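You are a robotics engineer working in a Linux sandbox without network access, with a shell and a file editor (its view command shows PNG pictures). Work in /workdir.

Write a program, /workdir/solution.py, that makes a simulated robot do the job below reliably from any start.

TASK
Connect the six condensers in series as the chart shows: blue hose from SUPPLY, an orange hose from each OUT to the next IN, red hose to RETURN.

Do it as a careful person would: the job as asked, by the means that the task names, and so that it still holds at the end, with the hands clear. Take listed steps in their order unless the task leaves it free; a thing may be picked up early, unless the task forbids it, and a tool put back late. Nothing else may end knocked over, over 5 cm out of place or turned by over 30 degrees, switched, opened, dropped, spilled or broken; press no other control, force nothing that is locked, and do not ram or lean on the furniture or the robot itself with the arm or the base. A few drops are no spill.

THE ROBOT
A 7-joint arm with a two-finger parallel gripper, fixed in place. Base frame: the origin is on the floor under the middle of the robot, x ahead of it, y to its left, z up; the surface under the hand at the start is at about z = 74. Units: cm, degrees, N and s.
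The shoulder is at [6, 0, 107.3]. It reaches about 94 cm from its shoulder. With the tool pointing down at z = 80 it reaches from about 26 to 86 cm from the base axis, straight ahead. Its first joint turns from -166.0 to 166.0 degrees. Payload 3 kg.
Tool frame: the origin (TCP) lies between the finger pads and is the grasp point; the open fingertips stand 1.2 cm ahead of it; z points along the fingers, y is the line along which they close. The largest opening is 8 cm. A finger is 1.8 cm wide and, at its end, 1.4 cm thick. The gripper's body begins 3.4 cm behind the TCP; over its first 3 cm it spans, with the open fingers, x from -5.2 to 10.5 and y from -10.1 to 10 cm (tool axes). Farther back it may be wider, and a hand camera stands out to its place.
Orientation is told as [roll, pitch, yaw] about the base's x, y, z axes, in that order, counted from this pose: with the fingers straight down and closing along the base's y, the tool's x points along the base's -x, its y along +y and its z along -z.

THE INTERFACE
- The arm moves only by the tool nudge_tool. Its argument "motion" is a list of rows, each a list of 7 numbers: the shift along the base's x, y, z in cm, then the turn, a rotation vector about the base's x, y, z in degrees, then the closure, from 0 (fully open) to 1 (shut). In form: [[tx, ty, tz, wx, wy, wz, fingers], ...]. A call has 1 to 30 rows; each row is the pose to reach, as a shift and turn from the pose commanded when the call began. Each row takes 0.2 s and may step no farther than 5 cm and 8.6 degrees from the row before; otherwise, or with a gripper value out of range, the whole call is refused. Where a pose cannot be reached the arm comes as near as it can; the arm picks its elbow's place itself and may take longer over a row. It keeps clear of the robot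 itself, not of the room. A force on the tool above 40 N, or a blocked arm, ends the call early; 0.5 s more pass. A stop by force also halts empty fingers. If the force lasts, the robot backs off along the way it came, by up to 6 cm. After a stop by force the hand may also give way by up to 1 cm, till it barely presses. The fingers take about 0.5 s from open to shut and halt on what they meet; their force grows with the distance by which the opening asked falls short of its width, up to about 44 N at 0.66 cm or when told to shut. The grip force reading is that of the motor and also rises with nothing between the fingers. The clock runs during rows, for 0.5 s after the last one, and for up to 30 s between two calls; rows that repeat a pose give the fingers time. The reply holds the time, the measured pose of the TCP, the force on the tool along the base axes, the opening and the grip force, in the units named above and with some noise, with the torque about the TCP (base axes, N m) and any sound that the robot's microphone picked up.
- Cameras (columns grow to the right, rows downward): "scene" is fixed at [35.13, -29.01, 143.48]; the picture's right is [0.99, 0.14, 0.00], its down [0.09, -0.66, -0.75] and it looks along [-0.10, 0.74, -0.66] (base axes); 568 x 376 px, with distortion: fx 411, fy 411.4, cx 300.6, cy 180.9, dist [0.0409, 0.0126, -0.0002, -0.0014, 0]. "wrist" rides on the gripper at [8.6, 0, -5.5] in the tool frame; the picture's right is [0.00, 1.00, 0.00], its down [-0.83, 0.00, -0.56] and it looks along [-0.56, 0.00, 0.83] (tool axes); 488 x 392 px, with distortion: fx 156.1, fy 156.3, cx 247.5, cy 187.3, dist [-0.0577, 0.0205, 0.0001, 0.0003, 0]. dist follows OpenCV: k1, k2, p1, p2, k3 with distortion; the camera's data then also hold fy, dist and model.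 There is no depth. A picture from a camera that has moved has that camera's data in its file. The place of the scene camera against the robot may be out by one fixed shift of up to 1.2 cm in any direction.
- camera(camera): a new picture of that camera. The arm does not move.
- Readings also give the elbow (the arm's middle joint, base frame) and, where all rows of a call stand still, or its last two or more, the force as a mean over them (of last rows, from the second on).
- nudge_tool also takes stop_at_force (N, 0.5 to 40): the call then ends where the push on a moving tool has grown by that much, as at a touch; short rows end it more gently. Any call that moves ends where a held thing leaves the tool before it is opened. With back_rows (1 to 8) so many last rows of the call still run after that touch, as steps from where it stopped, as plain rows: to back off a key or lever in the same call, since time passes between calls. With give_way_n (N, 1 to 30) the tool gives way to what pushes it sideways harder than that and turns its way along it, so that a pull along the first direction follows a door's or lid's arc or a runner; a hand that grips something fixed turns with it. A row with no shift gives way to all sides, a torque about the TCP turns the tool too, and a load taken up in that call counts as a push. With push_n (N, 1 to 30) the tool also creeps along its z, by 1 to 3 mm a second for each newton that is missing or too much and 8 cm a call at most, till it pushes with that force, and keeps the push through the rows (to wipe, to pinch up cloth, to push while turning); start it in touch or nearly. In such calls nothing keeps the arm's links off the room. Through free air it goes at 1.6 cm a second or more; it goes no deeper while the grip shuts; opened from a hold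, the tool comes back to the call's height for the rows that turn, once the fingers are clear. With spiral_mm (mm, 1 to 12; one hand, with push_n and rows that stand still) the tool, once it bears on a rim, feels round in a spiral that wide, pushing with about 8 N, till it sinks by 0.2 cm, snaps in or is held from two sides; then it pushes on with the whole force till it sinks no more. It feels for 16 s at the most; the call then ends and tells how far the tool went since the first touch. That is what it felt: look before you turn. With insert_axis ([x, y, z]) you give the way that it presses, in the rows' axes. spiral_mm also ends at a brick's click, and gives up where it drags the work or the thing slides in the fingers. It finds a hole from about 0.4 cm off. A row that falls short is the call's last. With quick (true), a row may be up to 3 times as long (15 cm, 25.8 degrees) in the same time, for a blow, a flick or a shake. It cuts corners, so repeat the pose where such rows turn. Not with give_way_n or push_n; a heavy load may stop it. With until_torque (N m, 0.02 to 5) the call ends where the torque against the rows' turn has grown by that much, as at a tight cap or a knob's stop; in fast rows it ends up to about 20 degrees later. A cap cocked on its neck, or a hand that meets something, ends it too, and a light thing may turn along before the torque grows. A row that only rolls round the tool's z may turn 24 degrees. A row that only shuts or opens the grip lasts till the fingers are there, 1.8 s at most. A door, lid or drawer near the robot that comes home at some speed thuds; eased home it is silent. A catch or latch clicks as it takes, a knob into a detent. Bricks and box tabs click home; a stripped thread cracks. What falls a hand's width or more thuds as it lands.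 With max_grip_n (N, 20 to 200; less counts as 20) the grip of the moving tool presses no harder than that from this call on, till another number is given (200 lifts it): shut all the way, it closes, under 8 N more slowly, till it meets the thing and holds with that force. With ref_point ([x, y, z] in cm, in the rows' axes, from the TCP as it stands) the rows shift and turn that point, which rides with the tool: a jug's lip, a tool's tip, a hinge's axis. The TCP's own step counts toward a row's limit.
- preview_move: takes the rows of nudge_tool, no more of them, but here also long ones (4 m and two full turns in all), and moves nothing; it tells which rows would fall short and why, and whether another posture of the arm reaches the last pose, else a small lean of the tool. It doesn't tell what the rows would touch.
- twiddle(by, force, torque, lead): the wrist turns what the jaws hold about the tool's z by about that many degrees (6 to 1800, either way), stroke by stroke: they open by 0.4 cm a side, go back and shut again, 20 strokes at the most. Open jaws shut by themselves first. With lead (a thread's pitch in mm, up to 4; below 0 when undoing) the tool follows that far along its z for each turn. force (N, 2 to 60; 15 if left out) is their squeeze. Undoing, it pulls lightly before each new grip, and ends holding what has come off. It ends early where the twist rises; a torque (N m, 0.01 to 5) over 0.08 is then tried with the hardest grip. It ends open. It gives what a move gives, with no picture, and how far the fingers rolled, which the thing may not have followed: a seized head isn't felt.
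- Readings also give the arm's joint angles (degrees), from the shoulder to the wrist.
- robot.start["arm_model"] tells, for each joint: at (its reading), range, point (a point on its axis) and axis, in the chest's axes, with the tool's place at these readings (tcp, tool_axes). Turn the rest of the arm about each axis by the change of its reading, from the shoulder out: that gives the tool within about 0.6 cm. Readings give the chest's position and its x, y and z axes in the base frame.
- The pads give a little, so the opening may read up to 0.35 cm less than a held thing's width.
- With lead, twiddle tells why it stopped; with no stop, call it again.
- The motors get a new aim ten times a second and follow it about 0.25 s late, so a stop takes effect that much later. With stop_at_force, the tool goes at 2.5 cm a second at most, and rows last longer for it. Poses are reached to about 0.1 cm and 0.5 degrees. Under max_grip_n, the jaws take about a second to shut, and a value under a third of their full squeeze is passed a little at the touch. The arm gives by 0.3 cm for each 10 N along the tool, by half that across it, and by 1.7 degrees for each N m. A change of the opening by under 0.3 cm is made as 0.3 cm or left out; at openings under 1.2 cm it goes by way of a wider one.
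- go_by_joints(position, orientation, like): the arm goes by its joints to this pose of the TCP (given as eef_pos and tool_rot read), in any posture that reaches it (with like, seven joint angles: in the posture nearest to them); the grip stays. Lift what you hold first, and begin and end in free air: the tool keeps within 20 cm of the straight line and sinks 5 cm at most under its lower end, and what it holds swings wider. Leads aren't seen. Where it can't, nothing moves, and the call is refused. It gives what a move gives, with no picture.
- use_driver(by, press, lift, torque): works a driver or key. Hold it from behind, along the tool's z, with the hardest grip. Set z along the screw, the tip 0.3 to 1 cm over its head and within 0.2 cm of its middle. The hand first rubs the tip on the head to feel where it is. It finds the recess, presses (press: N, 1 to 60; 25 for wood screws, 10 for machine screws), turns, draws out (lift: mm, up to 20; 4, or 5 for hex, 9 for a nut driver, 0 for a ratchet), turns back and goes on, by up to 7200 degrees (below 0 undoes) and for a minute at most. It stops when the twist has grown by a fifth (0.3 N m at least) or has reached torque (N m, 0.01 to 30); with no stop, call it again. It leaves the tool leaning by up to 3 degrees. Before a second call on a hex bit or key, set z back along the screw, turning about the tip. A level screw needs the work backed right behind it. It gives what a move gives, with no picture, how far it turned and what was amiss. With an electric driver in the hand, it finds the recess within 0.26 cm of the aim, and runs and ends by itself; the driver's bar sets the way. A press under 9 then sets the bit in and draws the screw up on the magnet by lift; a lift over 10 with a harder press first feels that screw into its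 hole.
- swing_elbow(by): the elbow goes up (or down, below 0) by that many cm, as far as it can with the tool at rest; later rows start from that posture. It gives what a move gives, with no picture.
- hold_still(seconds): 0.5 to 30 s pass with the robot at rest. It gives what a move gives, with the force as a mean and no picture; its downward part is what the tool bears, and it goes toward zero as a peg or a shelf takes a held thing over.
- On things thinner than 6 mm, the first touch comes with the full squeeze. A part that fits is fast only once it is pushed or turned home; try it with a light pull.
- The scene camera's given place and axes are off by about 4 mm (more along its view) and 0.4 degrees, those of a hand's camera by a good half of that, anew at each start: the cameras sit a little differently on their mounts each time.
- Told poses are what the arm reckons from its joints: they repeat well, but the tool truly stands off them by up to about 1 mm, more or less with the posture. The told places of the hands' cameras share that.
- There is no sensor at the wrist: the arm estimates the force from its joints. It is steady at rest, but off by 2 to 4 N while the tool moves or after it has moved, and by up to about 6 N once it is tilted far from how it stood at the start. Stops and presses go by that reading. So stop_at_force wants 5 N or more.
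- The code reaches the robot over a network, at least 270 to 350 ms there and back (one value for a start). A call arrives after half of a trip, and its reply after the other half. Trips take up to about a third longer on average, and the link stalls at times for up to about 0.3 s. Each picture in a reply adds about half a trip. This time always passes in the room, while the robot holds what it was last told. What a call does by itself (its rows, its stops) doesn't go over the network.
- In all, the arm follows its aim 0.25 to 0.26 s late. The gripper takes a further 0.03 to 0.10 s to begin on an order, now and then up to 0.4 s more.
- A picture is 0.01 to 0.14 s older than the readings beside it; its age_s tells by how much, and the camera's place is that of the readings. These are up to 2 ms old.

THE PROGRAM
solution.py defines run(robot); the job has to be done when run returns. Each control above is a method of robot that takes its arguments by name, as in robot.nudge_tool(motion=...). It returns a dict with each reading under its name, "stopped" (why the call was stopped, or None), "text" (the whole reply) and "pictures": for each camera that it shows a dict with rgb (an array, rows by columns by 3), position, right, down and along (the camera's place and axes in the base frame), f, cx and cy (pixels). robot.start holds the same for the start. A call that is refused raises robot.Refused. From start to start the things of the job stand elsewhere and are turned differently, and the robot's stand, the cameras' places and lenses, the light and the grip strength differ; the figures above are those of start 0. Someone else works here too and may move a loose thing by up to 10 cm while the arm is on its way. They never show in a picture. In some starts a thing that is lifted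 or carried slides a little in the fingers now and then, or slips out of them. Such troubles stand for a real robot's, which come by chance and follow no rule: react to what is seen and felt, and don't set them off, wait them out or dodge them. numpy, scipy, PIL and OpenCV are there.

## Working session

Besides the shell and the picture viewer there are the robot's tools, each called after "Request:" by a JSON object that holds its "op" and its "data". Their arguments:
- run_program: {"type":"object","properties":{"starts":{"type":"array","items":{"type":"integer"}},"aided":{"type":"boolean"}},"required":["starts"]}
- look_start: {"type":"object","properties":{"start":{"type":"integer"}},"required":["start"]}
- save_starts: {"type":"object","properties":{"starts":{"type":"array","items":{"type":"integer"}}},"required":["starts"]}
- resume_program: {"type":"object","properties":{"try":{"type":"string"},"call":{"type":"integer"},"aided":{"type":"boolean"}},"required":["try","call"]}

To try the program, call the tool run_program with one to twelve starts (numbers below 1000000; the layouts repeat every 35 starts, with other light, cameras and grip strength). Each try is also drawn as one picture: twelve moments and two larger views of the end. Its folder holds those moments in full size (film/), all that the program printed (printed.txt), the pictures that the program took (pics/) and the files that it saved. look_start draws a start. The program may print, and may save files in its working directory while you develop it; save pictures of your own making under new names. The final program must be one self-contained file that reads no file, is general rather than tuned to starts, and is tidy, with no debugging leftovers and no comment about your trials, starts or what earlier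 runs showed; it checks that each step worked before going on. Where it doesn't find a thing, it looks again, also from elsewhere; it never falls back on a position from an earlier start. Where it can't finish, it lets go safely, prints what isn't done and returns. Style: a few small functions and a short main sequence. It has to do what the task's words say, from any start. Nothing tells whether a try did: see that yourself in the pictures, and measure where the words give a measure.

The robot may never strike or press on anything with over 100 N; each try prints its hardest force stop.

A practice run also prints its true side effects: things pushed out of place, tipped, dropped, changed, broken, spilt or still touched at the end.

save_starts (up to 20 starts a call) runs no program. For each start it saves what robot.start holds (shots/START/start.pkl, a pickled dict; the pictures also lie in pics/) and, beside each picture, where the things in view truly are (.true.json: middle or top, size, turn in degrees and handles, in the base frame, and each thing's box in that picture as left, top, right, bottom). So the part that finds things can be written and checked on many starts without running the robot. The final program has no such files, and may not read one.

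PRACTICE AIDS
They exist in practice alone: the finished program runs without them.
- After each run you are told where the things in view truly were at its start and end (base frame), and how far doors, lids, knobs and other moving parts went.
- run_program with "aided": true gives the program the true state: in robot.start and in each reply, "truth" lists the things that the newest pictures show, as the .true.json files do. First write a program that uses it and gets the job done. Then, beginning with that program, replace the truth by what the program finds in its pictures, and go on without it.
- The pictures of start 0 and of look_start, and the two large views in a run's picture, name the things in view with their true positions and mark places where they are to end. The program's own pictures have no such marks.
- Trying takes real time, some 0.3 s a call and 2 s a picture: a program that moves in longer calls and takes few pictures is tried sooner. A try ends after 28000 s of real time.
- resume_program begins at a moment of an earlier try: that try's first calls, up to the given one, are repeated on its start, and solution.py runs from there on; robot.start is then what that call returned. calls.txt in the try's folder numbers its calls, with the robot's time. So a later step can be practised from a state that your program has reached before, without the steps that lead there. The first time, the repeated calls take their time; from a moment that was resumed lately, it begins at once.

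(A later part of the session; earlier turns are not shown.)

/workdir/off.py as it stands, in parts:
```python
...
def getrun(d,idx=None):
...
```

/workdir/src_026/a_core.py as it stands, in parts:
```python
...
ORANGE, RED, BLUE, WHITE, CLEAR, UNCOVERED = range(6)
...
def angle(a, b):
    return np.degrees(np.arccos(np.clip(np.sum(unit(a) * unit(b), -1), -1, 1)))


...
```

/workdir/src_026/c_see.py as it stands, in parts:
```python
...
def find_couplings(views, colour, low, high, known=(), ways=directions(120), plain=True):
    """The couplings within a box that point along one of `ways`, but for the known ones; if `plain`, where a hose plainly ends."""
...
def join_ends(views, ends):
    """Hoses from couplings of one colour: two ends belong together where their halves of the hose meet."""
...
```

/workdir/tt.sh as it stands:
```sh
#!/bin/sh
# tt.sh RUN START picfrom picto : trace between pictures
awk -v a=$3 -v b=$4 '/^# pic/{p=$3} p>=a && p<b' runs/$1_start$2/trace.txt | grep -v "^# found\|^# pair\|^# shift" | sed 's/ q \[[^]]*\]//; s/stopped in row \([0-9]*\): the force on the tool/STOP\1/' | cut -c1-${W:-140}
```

```bash
cd /workdir; python3 sm.py 026 44 90 92 36 47 | sed 's/ J[-0-9]*>[-0-9]*/j/g; s/jjj*/jj/g' | cut -c1-900
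```

```text
== 44jj
 L0@89 g13(0.78)H out2.8/39 p0j.S c(4.8,-4.2,-1.6|0.82) g21(0.87)H out2.7/45.S
 L2@415 D29 g36(0.44) D42 g49(0.81)H out2.5/52 p2j.....S!POP!thud c(-12.3,-13.3,-0.9|0.69) g57(0.34) V63:.## lost[2]j fetch3 [([-4.0, -4.0, 0.0], 0.78)]!thud g75(0.87)H out2.7/45 p2.S c(3.2,-4.2,-1.7|0.9) g83(0.9)H out2.7/45.S
 L4@1445 g92(0.85)H out2.7/47 p4.S c(5.1,-4.5,-2.8|0.91) g100(0.88)H out2.8/46..S
 L6@1714 D108 g115(0.87)H out2.7/53 p7j.S c(-4.5,-4.2,-1.6|0.89)j g123(0.89)H out2.7/45.S
 L8@2068 D131 g138(0.87) aside0.0H out2.8/49 aside-0.1H out2.7/54 y0/62 g144(0.88) aside-0.0H out2.9/57!slip aside-0.2 y33/56 g149(0.89) aside-0.1 y0/48 g153(0.89) aside-0.0H out2.9/49 aside-0.5j D163!slip g170(0.84) aside0.0H out2.8/50 aside0.0H out2.9/49 y0/62 g176(0.86) aside0.0H out2.9/62 aside-0.0 y33/56 g181(0.89) aside0.2H out3.0/53 p9@@@@.. regripS nospinj unplugj!POP p9@@. regripS nospinjj c(-1.1,-3.2,0.7|0.7) unplug!POP g211(0.63)H out3.2/51 p9@@@@... regrip regripj fetch3 [([23.0, -2.0, 10.0], 0.88)] g227(0.57)H out2.4/53!slip y0/62 y33/56 y0/48 y-25/62 y30/48 y20/64 g232(0.71)!40N aside-0.6j g239(0.84)H out2.7/43 p9@@@@..S!40N nospinjj c(-11.9,-9.8,3.9|0.53)j g252(0.53) unplug!POP p9@@.S nospinj c(-12.1,-9.6,3.9|0.52)jj unplugjj!POP D269 D275 D281 D287j D293 D299 D305jj D311 D317 END@6038
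== 90jj
 L0@84 D12 g19(0.79)H out2.7/48 p0.S c(4.3,-4.5,-2.8|0.8) g27(0.2)H out2.7/46.S
 L2@547 D35 g42(0.88)H out2.7/47 p2.S c(3.1,-4.2,-1.6|0.86) g50(0.83)H out2.6/45.S
 L4@940 g59(0.87)H out2.6/50 p4.S c(6.1,-4.5,-2.8|0.86) g67(0.78)H out2.8/44.S
 L6@1201 D75j g82(0.86)H out2.7/45 p6j.S c(4.2,-4.2,-1.6|0.86)j g90(0.84)H out2.7/43.S
 L8@1637 D98 g105(0.87)H out2.6/51 p9.S c(-1.0,-4.5,-2.9|0.87)j g113(0.86)H out2.7/47.S
 L10@2006 D121jj g128(0.86)H out1.3/43 y0/62 g133(0.86)H out1.3/68 y33/56 g138(0.86)H out3.1/56H out1.7/54 y0/48 g144(0.85) y-25/62 g148(0.86) aside-0.5!slip y30/48 g152(0.85)H out2.0/46H out1.6/30j y20/64 g158(0.82)H out3.5/48 p11@@@@!thud!slip fetch6 [([28.0, -1.0, 8.0], 0.97)]j g171(0.86)H out2.6/39 p11@@@@.S c(-3.3,-6.3,4.6|0.62) g179(0.21)j c(-4.6,-1.5,1.9|0.62) g185(0.62) unplug!POPj g197(0.86) y0/62 g201(0.84) aside-0.2 y33/56 g205(0.87) y0/48 g209(0.85) aside-0.1 y-25/62 g213(0.88)H out2.5/64 p11@@@@..S c(1.3,-4.1,-0.6|0.85) g221(0.89)H.S
 L12@3913jj g229(0.8)H out2.7/48 p12.S c(3.9,-3.5,1.2|0.86) g237(0.88)H.Sjj V252:############## lost[] END@4246
== 92jj
 L0@115j D12!thud g19(0.79)H out2.6/49 p0.Sj c(4.1,-4.1,-1.6|0.81) g27(0.85)H out2.6/47..S
 L2@530j g36(0.86)H out2.7/40 p2.S c(5.7,-4.4,-2.5|0.91) g44(0.88)H out2.7/43.S
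 L4@820j g53(0.87)H out2.7/49 p4.S c(1.1,-4.5,-2.9|0.89) g61(0.83)H out3.0/44...S
 L6@1084 D69 g76(0.86)H out2.7/48 p7.S c(-4.1,-4.3,-0.6|0.85) g84(0.78)H.S
 L8@1518j g92(0.86) y0/62 g96(0.88) y33/56 g100(0.89)H out2.8/63 p9@@@@j.. regripSj c(0.6,-4.1,-1.4|0.84) g108(0.81)H.S
 L10@2087 D115 g122(0.88)H out2.7/47 p10.S c(-3.5,-9.1,5.3|0.62) g130(0.17) c(1.6,-1.8,4.7|0.63) g136(0.4) c(3.3,0.3,4.3|0.61) g142(0.26) unplug!POP p10@@. regrip!40N regrip..........j fetch2 [([31.0, 3.0, 7.0], 0.69)] g157(0.88)H out2.5/49 p11!slip fetch0 [] g170(0.87)H out2.6/49 p11.S c(-3.7,-3.6,4.7|0.66) g178(0.3) c(-3.4,-3.4,4.7|0.66) g184(0.4) c(-0.8,0.1,4.3|0.6) unplug!POP g196(0.87)H out2.5/48 p11@@@@.S c(0.2,-4.4,-0.3|0.76) g204(0.77)H...........S
 L12@4690 g214(0.79)H out2.7/47 p12.S c(3.5,-4.2,-0.8|0.83) g222(0.82)H.S V237:###??######### lost[] END@5055
== 36jj
 L0@92 D12jj g19(0.79)H out2.6/48 p0j..S c(1.1,-4.5,-2.9|0.79) g27(0.8)H out3.0/47.S
 L2@637 g36(0.87)H out2.8/47 p2.S c(3.8,-3.4,1.2|0.79) g44(0.56)H.S
 L4@918 D51 g58(0.85)H out2.7/48 p4.S c(2.6,-4.4,-1.4|0.86) g66(0.52)H.S
 L6@1301 D73 g80(0.85)H out2.7/48 p7j..S c(-3.9,-4.2,-1.6|0.86)j g88(0.86)H out2.7/44.S
 L8@1697 D96 D102 g109(0.87)H out2.8/45 p8.S c(3.3,-4.3,-2.0|0.86) g117(0.76)H out2.8/43.S
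 L10@2151j D125 g132(0.88) aside-0.1H out3.3/34 p11@@@@. regrip regripj fetch2 [([32.0, 2.0, 7.0], 0.61)]j D147 D153 g160(0.88)H out3.0/35 p11@@@@. regripS nospinj unplug!POP p11@@.S nospinjj c(1.3,-4.2,-1.6|0.81) g179(0.84)H out2.6/38.S
 L12@3565 g188(0.79)H out2.6/43 p12.Sj c(5.6,-5.0,-2.6|0.69) g196(0.13) c(4.2,-4.8,-2.9|0.72) g202(0.26)j c(1.9,-4.8,-2.9|0.73) g208(0.82)H out2.6/45.Sjj V224:##?########### lost[] END@4133
== 47jj
 L0@121j D12jj D18jj D24jj g31(0.78)H out2.7/54 p0.S c(1.7,-4.5,-2.8|0.77) g39(0.25)jj c(0.9,-4.4,-2.8|0.6)j g45(0.26)H out2.1/61H out2.5/63.. regripS
 L2@857 g55(0.87)H out2.8/47 p2..S c(5.8,-4.2,-1.6|0.86) g63(0.74)H out2.7/45.S
 L4@1183jj g72(0.88)H out2.4/48 p4jj...S c(7.2,-4.6,-2.9|0.91) g80(0.58)H out2.8/52.S
 L6@1534 g89(0.88)H out2.7/47 p7jj.S c(-4.0,-4.2,-1.7|0.84) g97(0.67)H out2.7/42.S
 L8@1813 g106(0.86)H out2.7/47 p9j.S c(-2.3,-4.3,-2.2|0.91) g114(0.89)H out2.5/49.S
 L10@2088 D122 g129(0.87) aside-0.0H out2.6/51 aside-0.1H out2.6/50j y0/62 g135(0.87) aside0.0H out2.7/62 aside-0.0H out2.7/62 y33/56 g141(0.87)H out2.9/55 p11@@@@jj.S c(1.1,-5.2,0.4|0.69) g149(0.6)H.. regripS
 L12@2770 g157(0.78)H out2.7/48 p12.S c(-3.4,-4.5,-0.5|0.86) g165(0.8)H.Sjj V180:##?########### lost[] END@3264
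```

```bash
cd /workdir; cat sv.py | head -20; python3 sv.py 026 44/138 44/181 44/183 44/184 44/185 44/186 44/187 44/188 44/189 44/198 44/199 44/200; W=120 ./tt.sh 026 44 183 186 | tail -32
```

```text
from off import *
ims=[]
for a in sys.argv[2:]:
    s,i=a.split('/')
    L,bench,view=getrun(f'runs/{sys.argv[1]}_start{s}')
    im=view(int(i)).picture['rgb'][:330].copy(); cv2.putText(im,a,(3,14),0,.5,(255,255,0),1); ims.append(im[::-1,::-1] if 0 else im)
save('v/a.png',grid(ims,3))
t 1714.0 [32.86, -0.56, 3.58] e 0.06 0.2 F [-1, 0, 3] g 1.16 37  
t 1717.0 [32.9, -0.5, 2.79] e 0.29 0.2 F [-1, -2, 8] g 1.16 38  
# poke [0.19, -0.23, 0.0] [0.19, -0.21, -0.31]
t 1719.3 [32.91, -0.51, 2.55] e 0.75 0.7 F [-1, -3, 18] g 1.16 37  
t 1721.5 [32.93, -0.51, 2.42] e 1.17 1.0 F [-2, -4, 26] g 1.19 37  
t 1722.9 [32.88, -0.49, 2.38] e 0.12 0.2 F [-2, -2, 5] g 1.19 37  
# EV regrip
t 1724.3 [33.0, -0.44, 2.26] e 0.17 0.0 F [-1, -1, 3] g 1.67 0  
t 1725.5 [33.09, -0.55, 2.39] e 0.05 0.5 F [-1, 0, 3] g 1.67 0  
t 1726.7 [33.07, -0.55, 2.41] e 0.03 0.1 F [-1, 0, 3] g 1.22 17  
t 1727.7 [33.07, -0.55, 2.41] e 0.00 0.1 F [-1, 0, 2] g 1.19 37  
t 1730.7 [33.04, -0.55, 2.12] e 0.81 0.5 F [-2, -3, 18] g 1.19 37 snap 
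t 1731.9 [33.04, -0.54, 2.12] e 0.15 0.1 F [-1, -1, 5] g 1.19 37  
t 1733.3 [33.04, -0.56, 2.01] e 0.11 0.1 F [-1, 0, 3] g 1.97 0  
t 1735.2 [32.86, -0.54, 1.74] e 0.09 0.3 F [-2, -1, 1] g 2.01 0  
t 1736.8 [32.74, -0.57, 1.73] e 0.13 0.1 F [-3, -2, 1] g 1.22 18  
t 1738.6 [32.84, -0.55, 1.54] e 0.35 11.3 F [-12, -2, 4] g 1.26 20  STOP5 changed by as much as was asked; the commanded
# EV nospin
t 1740.2 [32.79, -0.48, 1.66] e 0.14 0.2 F [-1, 0, 3] g 1.94 0  
t 1741.6 [33.22, -0.18, 2.05] e 0.05 0.0 F [-1, -1, 3] g 2.92 0  
t 1743.0 [33.2, -0.19, 2.05] e 0.02 0.0 F [-1, -1, 3] g 2.92 0  
t 1745.2 [38.25, -6.23, 3.26] e 0.05 0.2 F [0, -1, 2] g 2.92 0  
t 1746.9 [38.27, -12.99, 11.99] e 0.03 0.3 F [-1, -1, 3] g 1.43 0  
# EV J-63>-60
t 1748.6 [38.29, -13.03, 11.97] e 0.06 0.1 F [-2, -1, 2] g 1.43 0  
t 1750.6 [18.77, -12.96, 12.06] e 0.08 0.4 F [0, 0, 1] g 1.43 0  
t 1751.8 [18.75, -10.51, 7.37] e 0.14 0.3 F [0, -1, 1] g 1.43 0  
t 1753.0 [18.83, -10.5, 7.54] e 0.05 0.5 F [-1, -1, 1] g 1.43 0  
# pic 184 wall 3349
t 1755.0 [27.17, -10.52, 7.53] e 0.05 0.2 F [0, -1, 0] g 1.43 0  
# pic 185 wall 3353
t 1757.3 [35.47, -10.43, 7.52] e 0.07 0.2 F [-1, -1, 1] g 1.43 0  
```

View /workdir/v/a.png

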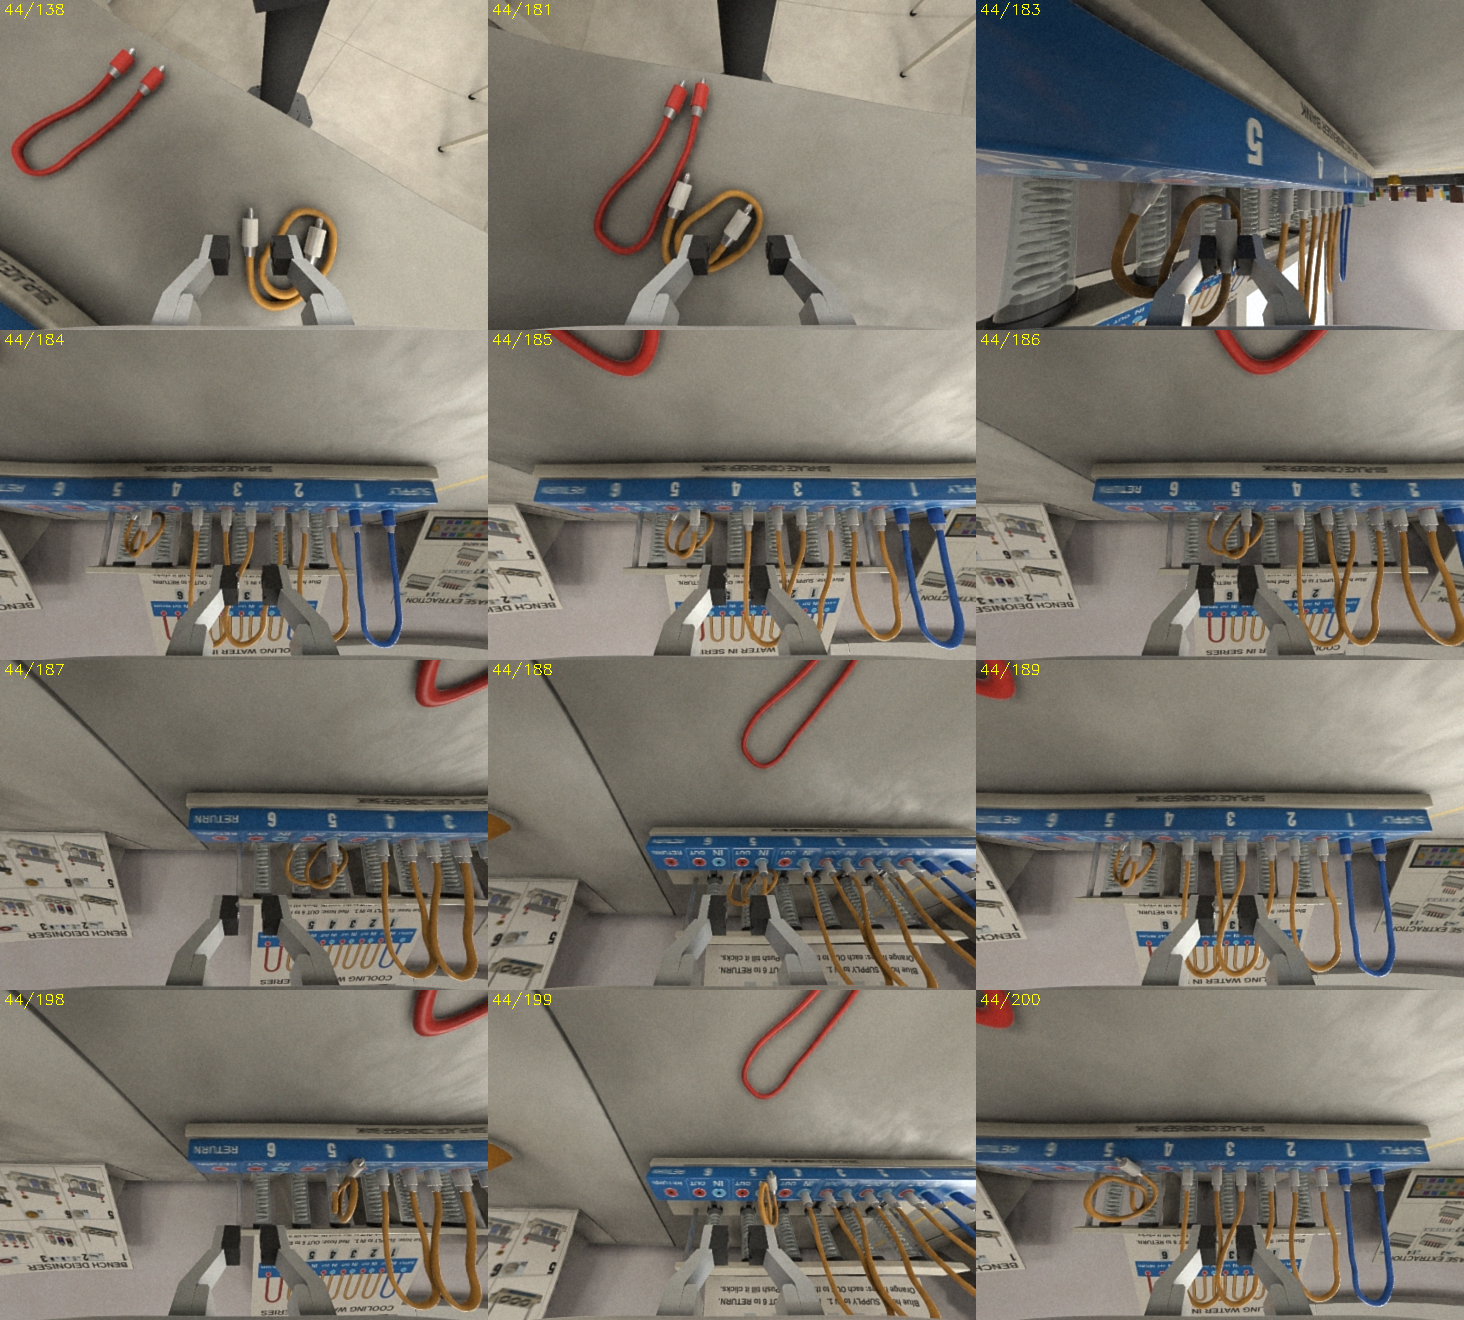

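```bash
cd /workdir; W=130 ./tt.sh 026 44 138 141 | grep -v "^# J\|EV J" | head -60; python3 sz.py 026 44/138 44/139 44/140 44/145 44/154 44/171 44/172 44/177
```

```text
# pic 138 wall 2257
# close [5.92, -16.78, -4.02] [0.53, -0.84, 0.09] -> [5.97, -16.77, -4.04] [0.51, -0.86, 0.09] [5.95, -16.79, -3.72] 0.87
t 1256.2 [5.41, -16.06, -1.44] e 0.05 0.3 F [2, 2, 0] g 2.58 0  
t 1257.5 [5.45, -16.07, -2.58] e 0.10 0.0 F [2, 2, 0] g 2.58 0  
t 1259.6 [5.56, -16.06, -2.75] e 0.96 0.1 F [2, 2, 1] g 2.58 0  STOP7 changed by as much as was asked; the commanded pose now lies
# touch -0.46
t 1260.8 [5.56, -16.06, -2.74] e 0.09 0.1 F [2, 2, 0] g 2.58 0  
t 1262.4 [5.55, -16.08, -2.73] e 0.02 0.4 F [1, 2, 0] g 1.16 17  
t 1264.8 [8.66, -14.34, -2.68] e 0.12 0.1 F [2, 1, 0] g 1.16 18  
t 1266.0 [8.65, -14.34, -2.67] e 0.01 0.0 F [2, 1, 0] g 1.94 0  
t 1267.8 [8.62, -14.31, -2.75] e 0.92 0.1 F [2, 1, 2] g 1.94 0  STOP5 changed by as much as was asked; the commanded pose now lies
t 1269.0 [8.62, -14.31, -2.74] e 0.09 0.1 F [2, 1, 1] g 1.94 0  
# EV aside0.0
t 1270.4 [8.62, -14.31, -2.74] e 0.00 0.1 F [2, 1, 0] g 1.16 17  
t 1271.4 [8.62, -14.31, -2.74] e 0.00 0.0 F [2, 1, 0] g 1.09 37  
# held [-0.33, 0.0, 1.5] [0.77, 0.0, 0.63]
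# pic 139 wall 2306
# in hand [-0.33, 0.0, 1.5] [0.77, 0.0, 0.63] -> [-0.34, -0.07, 1.6] 49.68 1.03
# EV out2.8/49
t 1273.4 [8.62, -14.31, -2.74] e 0.00 0.0 F [2, 1, 0] g 2.58 0  
t 1274.9 [8.51, -14.38, -1.32] e 0.09 0.3 F [2, 1, -1] g 2.58 0  
t 1276.3 [8.65, -14.4, -2.64] e 0.06 0.1 F [1, 0, 0] g 2.58 0  
t 1278.3 [8.57, -14.37, -2.77] e 0.94 0.4 F [1, 0, 2] g 2.58 0  STOP6 changed by as much as was asked; the commanded pose now lies
# touch -0.44
t 1279.5 [8.58, -14.37, -2.75] e 0.08 0.1 F [1, 1, 1] g 2.58 0  
t 1281.1 [8.59, -14.39, -2.69] e 0.06 0.0 F [1, 0, 0] g 1.16 16  
t 1283.5 [11.49, -12.6, -2.65] e 0.14 1.1 F [-1, -1, 1] g 1.16 19  
t 1284.7 [11.52, -12.61, -2.66] e 0.04 0.2 F [-1, -1, 1] g 1.94 0  
t 1286.4 [11.46, -12.52, -2.69] e 0.98 0.1 F [-1, -1, 2] g 1.94 0  STOP5 changed by as much as was asked; the commanded pose now l
t 1287.6 [11.54, -12.56, -2.62] e 0.09 0.1 F [-1, -1, 1] g 1.94 0  
# EV aside-0.1
t 1289.0 [11.5, -12.57, -2.57] e 0.06 0.3 F [-1, -1, 2] g 1.09 18  
t 1290.5 [11.51, -12.52, -2.58] e 0.05 0.1 F [-1, -1, 2] g 1.05 33  
# held [-0.35, 0.0, 1.67] [0.78, 0.0, 0.62]
# pic 140 wall 2370
# in hand [-0.35, 0.0, 1.67] [0.78, 0.0, 0.62] -> [-0.39, -0.04, 1.69] 54.35 1.03
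# EV out2.7/54
t 1293.6 [5.49, -16.12, -2.38] e 0.16 0.9 F [1, 3, -1] g 1.05 34  
t 1295.2 [5.49, -16.12, -2.39] e 0.01 0.1 F [1, 3, -1] g 2.58 0  
t 1297.4 [4.92, -15.63, 5.61] e 0.04 0.1 F [1, 2, -1] g 2.58 0  
t 1299.6 [-1.05, -14.87, 11.98] e 0.09 0.2 F [0, 0, 0] g 1.26 0  
t 1300.8 [-1.12, -14.69, 12.03] e 0.11 0.2 F [0, 0, 0] g 1.26 0  
```

View /workdir/v/a.png

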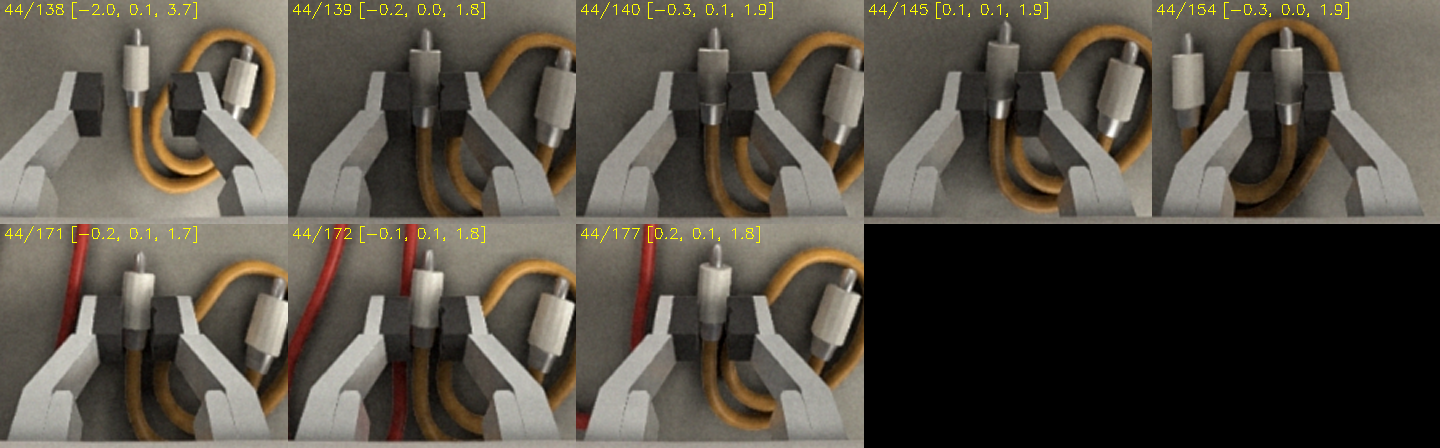

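```bash
cd /workdir; python3 sv.py 026 92/122 92/126 92/128 92/130 92/176 92/196 90/128 90/129 90/138 90/171 90/177 90/213
```

```text
(no output)
```

View /workdir/v/a.png

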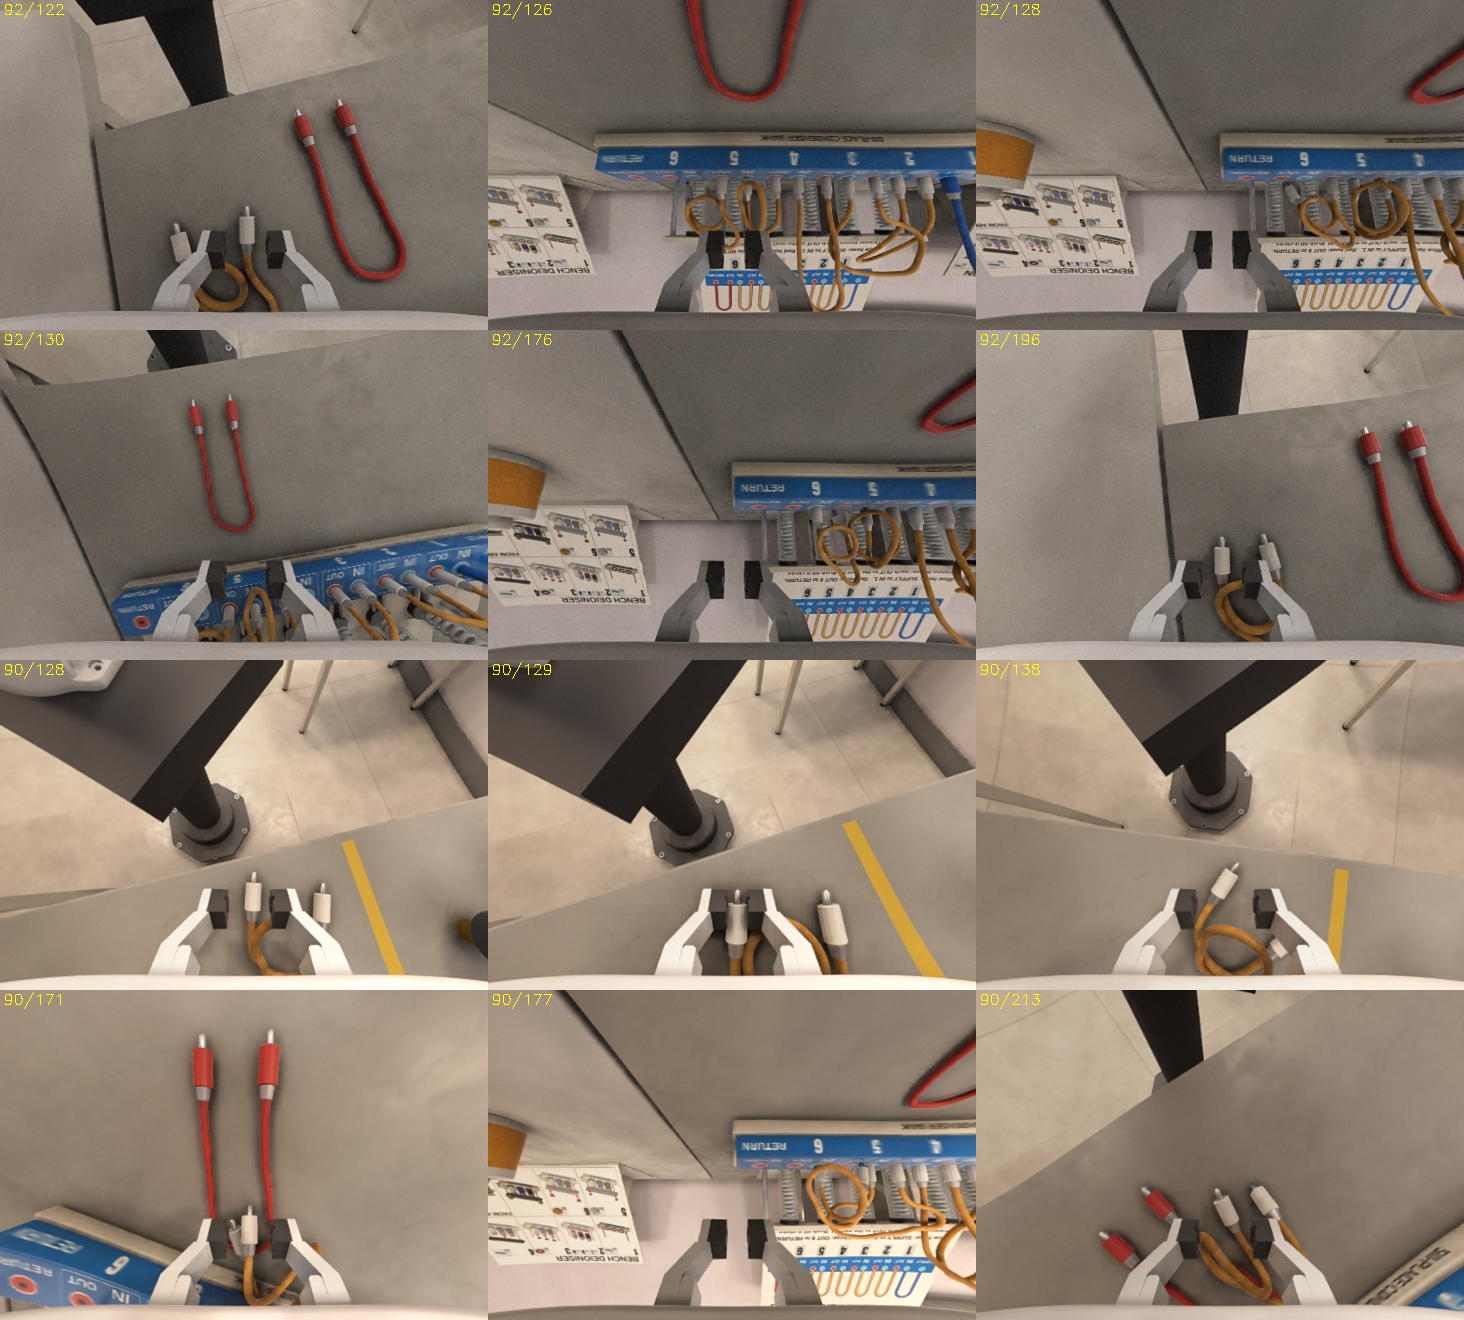

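```bash
cd /workdir; cat off.py | head -40; cat > t36.py <<'E'
from off import *
import re
from multiprocessing import Pool
def job(a):
    s,i=a
    L,bench,view=getrun(f'runs/026_start{s}')
    views=[view(k) for k in range(i,i+6)]
    ends=find_couplings(views, ORANGE, [-18, -33, -4.7], [68, -3, -1])
    out=[]
    for h in join_ends(views,ends):
        ext=np.linalg.norm(h.line - np.mean([end.centre for end in h.ends], 0), axis=1).max()
        t=np.diff(h.line[::3],axis=0)
        head=np.unwrap(np.arctan2(t[:,1],t[:,0]))
        out.append((len(h.ends),round(ext,1),int(angle(t[1:],t[:-1]).sum()),int(np.degrees(abs(head[-1]-head[0])))))
    return a,out
if __name__=='__main__':
    with Pool(2) as p:
        for r in p.imap(job,[(s,7) for s in (2,3,5,7,14,19,36,44,47,48,90,92)]+[(92,116),(92,164),(92,190),(90,122),(90,165),(90,191)]): print(r)
E
time python3 t36.py
```

```text
import sys,pickle,glob,os,time
from lib import load,save,grid
for f in sorted(glob.glob('src/[a-y]_*.py')): exec(open(f).read())
def trace(*a): pass
def keep(*a): pass
def note(*a): pass
def f1(v, k=2): return np.round(np.asarray(v, float), k).tolist()
def getrun(d,idx=None):
    L=pickle.load(open(d+'/log.pkl','rb'))
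    fs=sorted(glob.glob(d+'/pics/*wrist.png'),key=lambda f:int(os.path.basename(f).split('_')[0]))
    fs=fs[-len(L):] if len(fs)>len(L) else fs
    bench=Bench(L[-1]['origin'],L[-1]['yaw']); mount=L[-1]['mount']
    def view(i):
        b0=Bench(L[i]['origin'],L[i]['yaw'])
        v=View(load(fs[i]),bench,mount)
        v.hide_hand(bench.from_base(b0.to_base(L[i]['at'])),bench.axes.T@b0.axes@L[i]['frame'],L[i]['gap']) if hasattr(v,'hide_hand') else None
        return v
    return L,bench,view
def truths(L,bench,idx):
    out=[]
    for i in idx:
        col=None
        for t in L[i]['truth'] or []:
            if t['name']!='hose coupling': col=t['name'].split()[0]; continue
            c=bench.from_base(t['centre']); h=np.radians(t['yaw']-90); ti=np.radians(t['tilt'])
            d=np.array([np.cos(h)*np.sin(ti),np.sin(h)*np.sin(ti),np.cos(ti)])@bench.axes
            out=[o for o in out if np.linalg.norm(o[1]-c)>.5]+[(col,c,d)]
    return out
((2, 7), [(2, np.float64(15.5), 254, 180), (2, np.float64(15.4), 220, 184), (2, np.float64(15.1), 270, 179), (2, np.float64(14.0), 294, 188), (2, np.float64(13.6), 313, 185)])
((3, 7), [(2, np.float64(15.5), 246, 178), (2, np.float64(15.6), 243, 180), (2, np.float64(15.3), 232, 181), (2, np.float64(14.8), 273, 181), (2, np.float64(15.7), 236, 178), (1, np.float64(10.0), 353, 345)])
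((5, 7), [(2, np.float64(15.4), 239, 183), (2, np.float64(15.4), 237, 180), (2, np.float64(12.0), 411, 186), (2, np.float64(15.3), 233, 180), (1, np.float64(10.0), 545, 246)])
((7, 7), [(2, np.float64(15.3), 256, 213), (2, np.float64(15.4), 247, 179), (2, np.float64(15.5), 233, 180), (2, np.float64(14.2), 282, 188), (2, np.float64(15.4), 235, 189)])
((14, 7), [(2, np.float64(15.5), 231, 181), (2, np.float64(10.2), 426, 213), (2, np.float64(13.9), 321, 185), (2, np.float64(9.5), 459, 538), (2, np.float64(14.8), 294, 179)])
((19, 7), [(2, np.float64(15.3), 253, 182), (2, np.float64(14.9), 288, 181), (2, np.float64(14.6), 272, 191), (2, np.float64(14.1), 341, 180), (1, np.float64(23.9), 273, 64)])
((36, 7), [(2, np.float64(15.4), 226, 178), (2, np.float64(14.6), 258, 185), (2, np.float64(15.5), 227, 180), (2, np.float64(5.8), 772, 128), (1, np.float64(15.3), 393, 205), (1, np.float64(8.2), 618, 122)])
((44, 7), [(2, np.float64(15.1), 257, 185), (2, np.float64(14.8), 247, 187), (2, np.float64(15.6), 231, 176), (2, np.float64(13.2), 326, 187), (1, np.float64(6.0), 492, 476), (1, np.float64(6.7), 637, 630)])
((47, 7), [(2, np.float64(15.5), 235, 179), (2, np.float64(14.3), 276, 184), (2, np.float64(12.0), 366, 199), (2, np.float64(14.6), 298, 172), (1, np.float64(7.0), 488, 482)])
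((48, 7), [(2, np.float64(15.5), 221, 182), (2, np.float64(15.5), 219, 185), (2, np.float64(14.7), 337, 172), (2, np.float64(4.8), 858, 854), (2, np.float64(6.3), 552, 527)])
((90, 7), [(2, np.float64(15.5), 238, 183), (2, np.float64(14.3), 273, 191), (2, np.float64(6.6), 513, 530), (2, np.float64(15.1), 310, 180), (2, np.float64(10.4), 444, 234)])
((92, 7), [(2, np.float64(15.4), 225, 179), (2, np.float64(6.0), 519, 530), (2, np.float64(14.4), 304, 183), (2, np.float64(8.3), 530, 514), (2, np.float64(11.5), 339, 209)])
((92, 116), [(2, np.float64(8.4), 548, 508)])
((92, 164), [(2, np.float64(8.0), 555, 527)])
((92, 190), [(2, np.float64(6.6), 868, 178)])
((90, 122), [(2, np.float64(6.0), 513, 517)])
((90, 165), [(1, np.float64(7.4), 482, 214)])
((90, 191), [(2, np.float64(6.9), 535, 532)])
real	1m42.483s
user	3m18.228s
sys	0m1.262s
```

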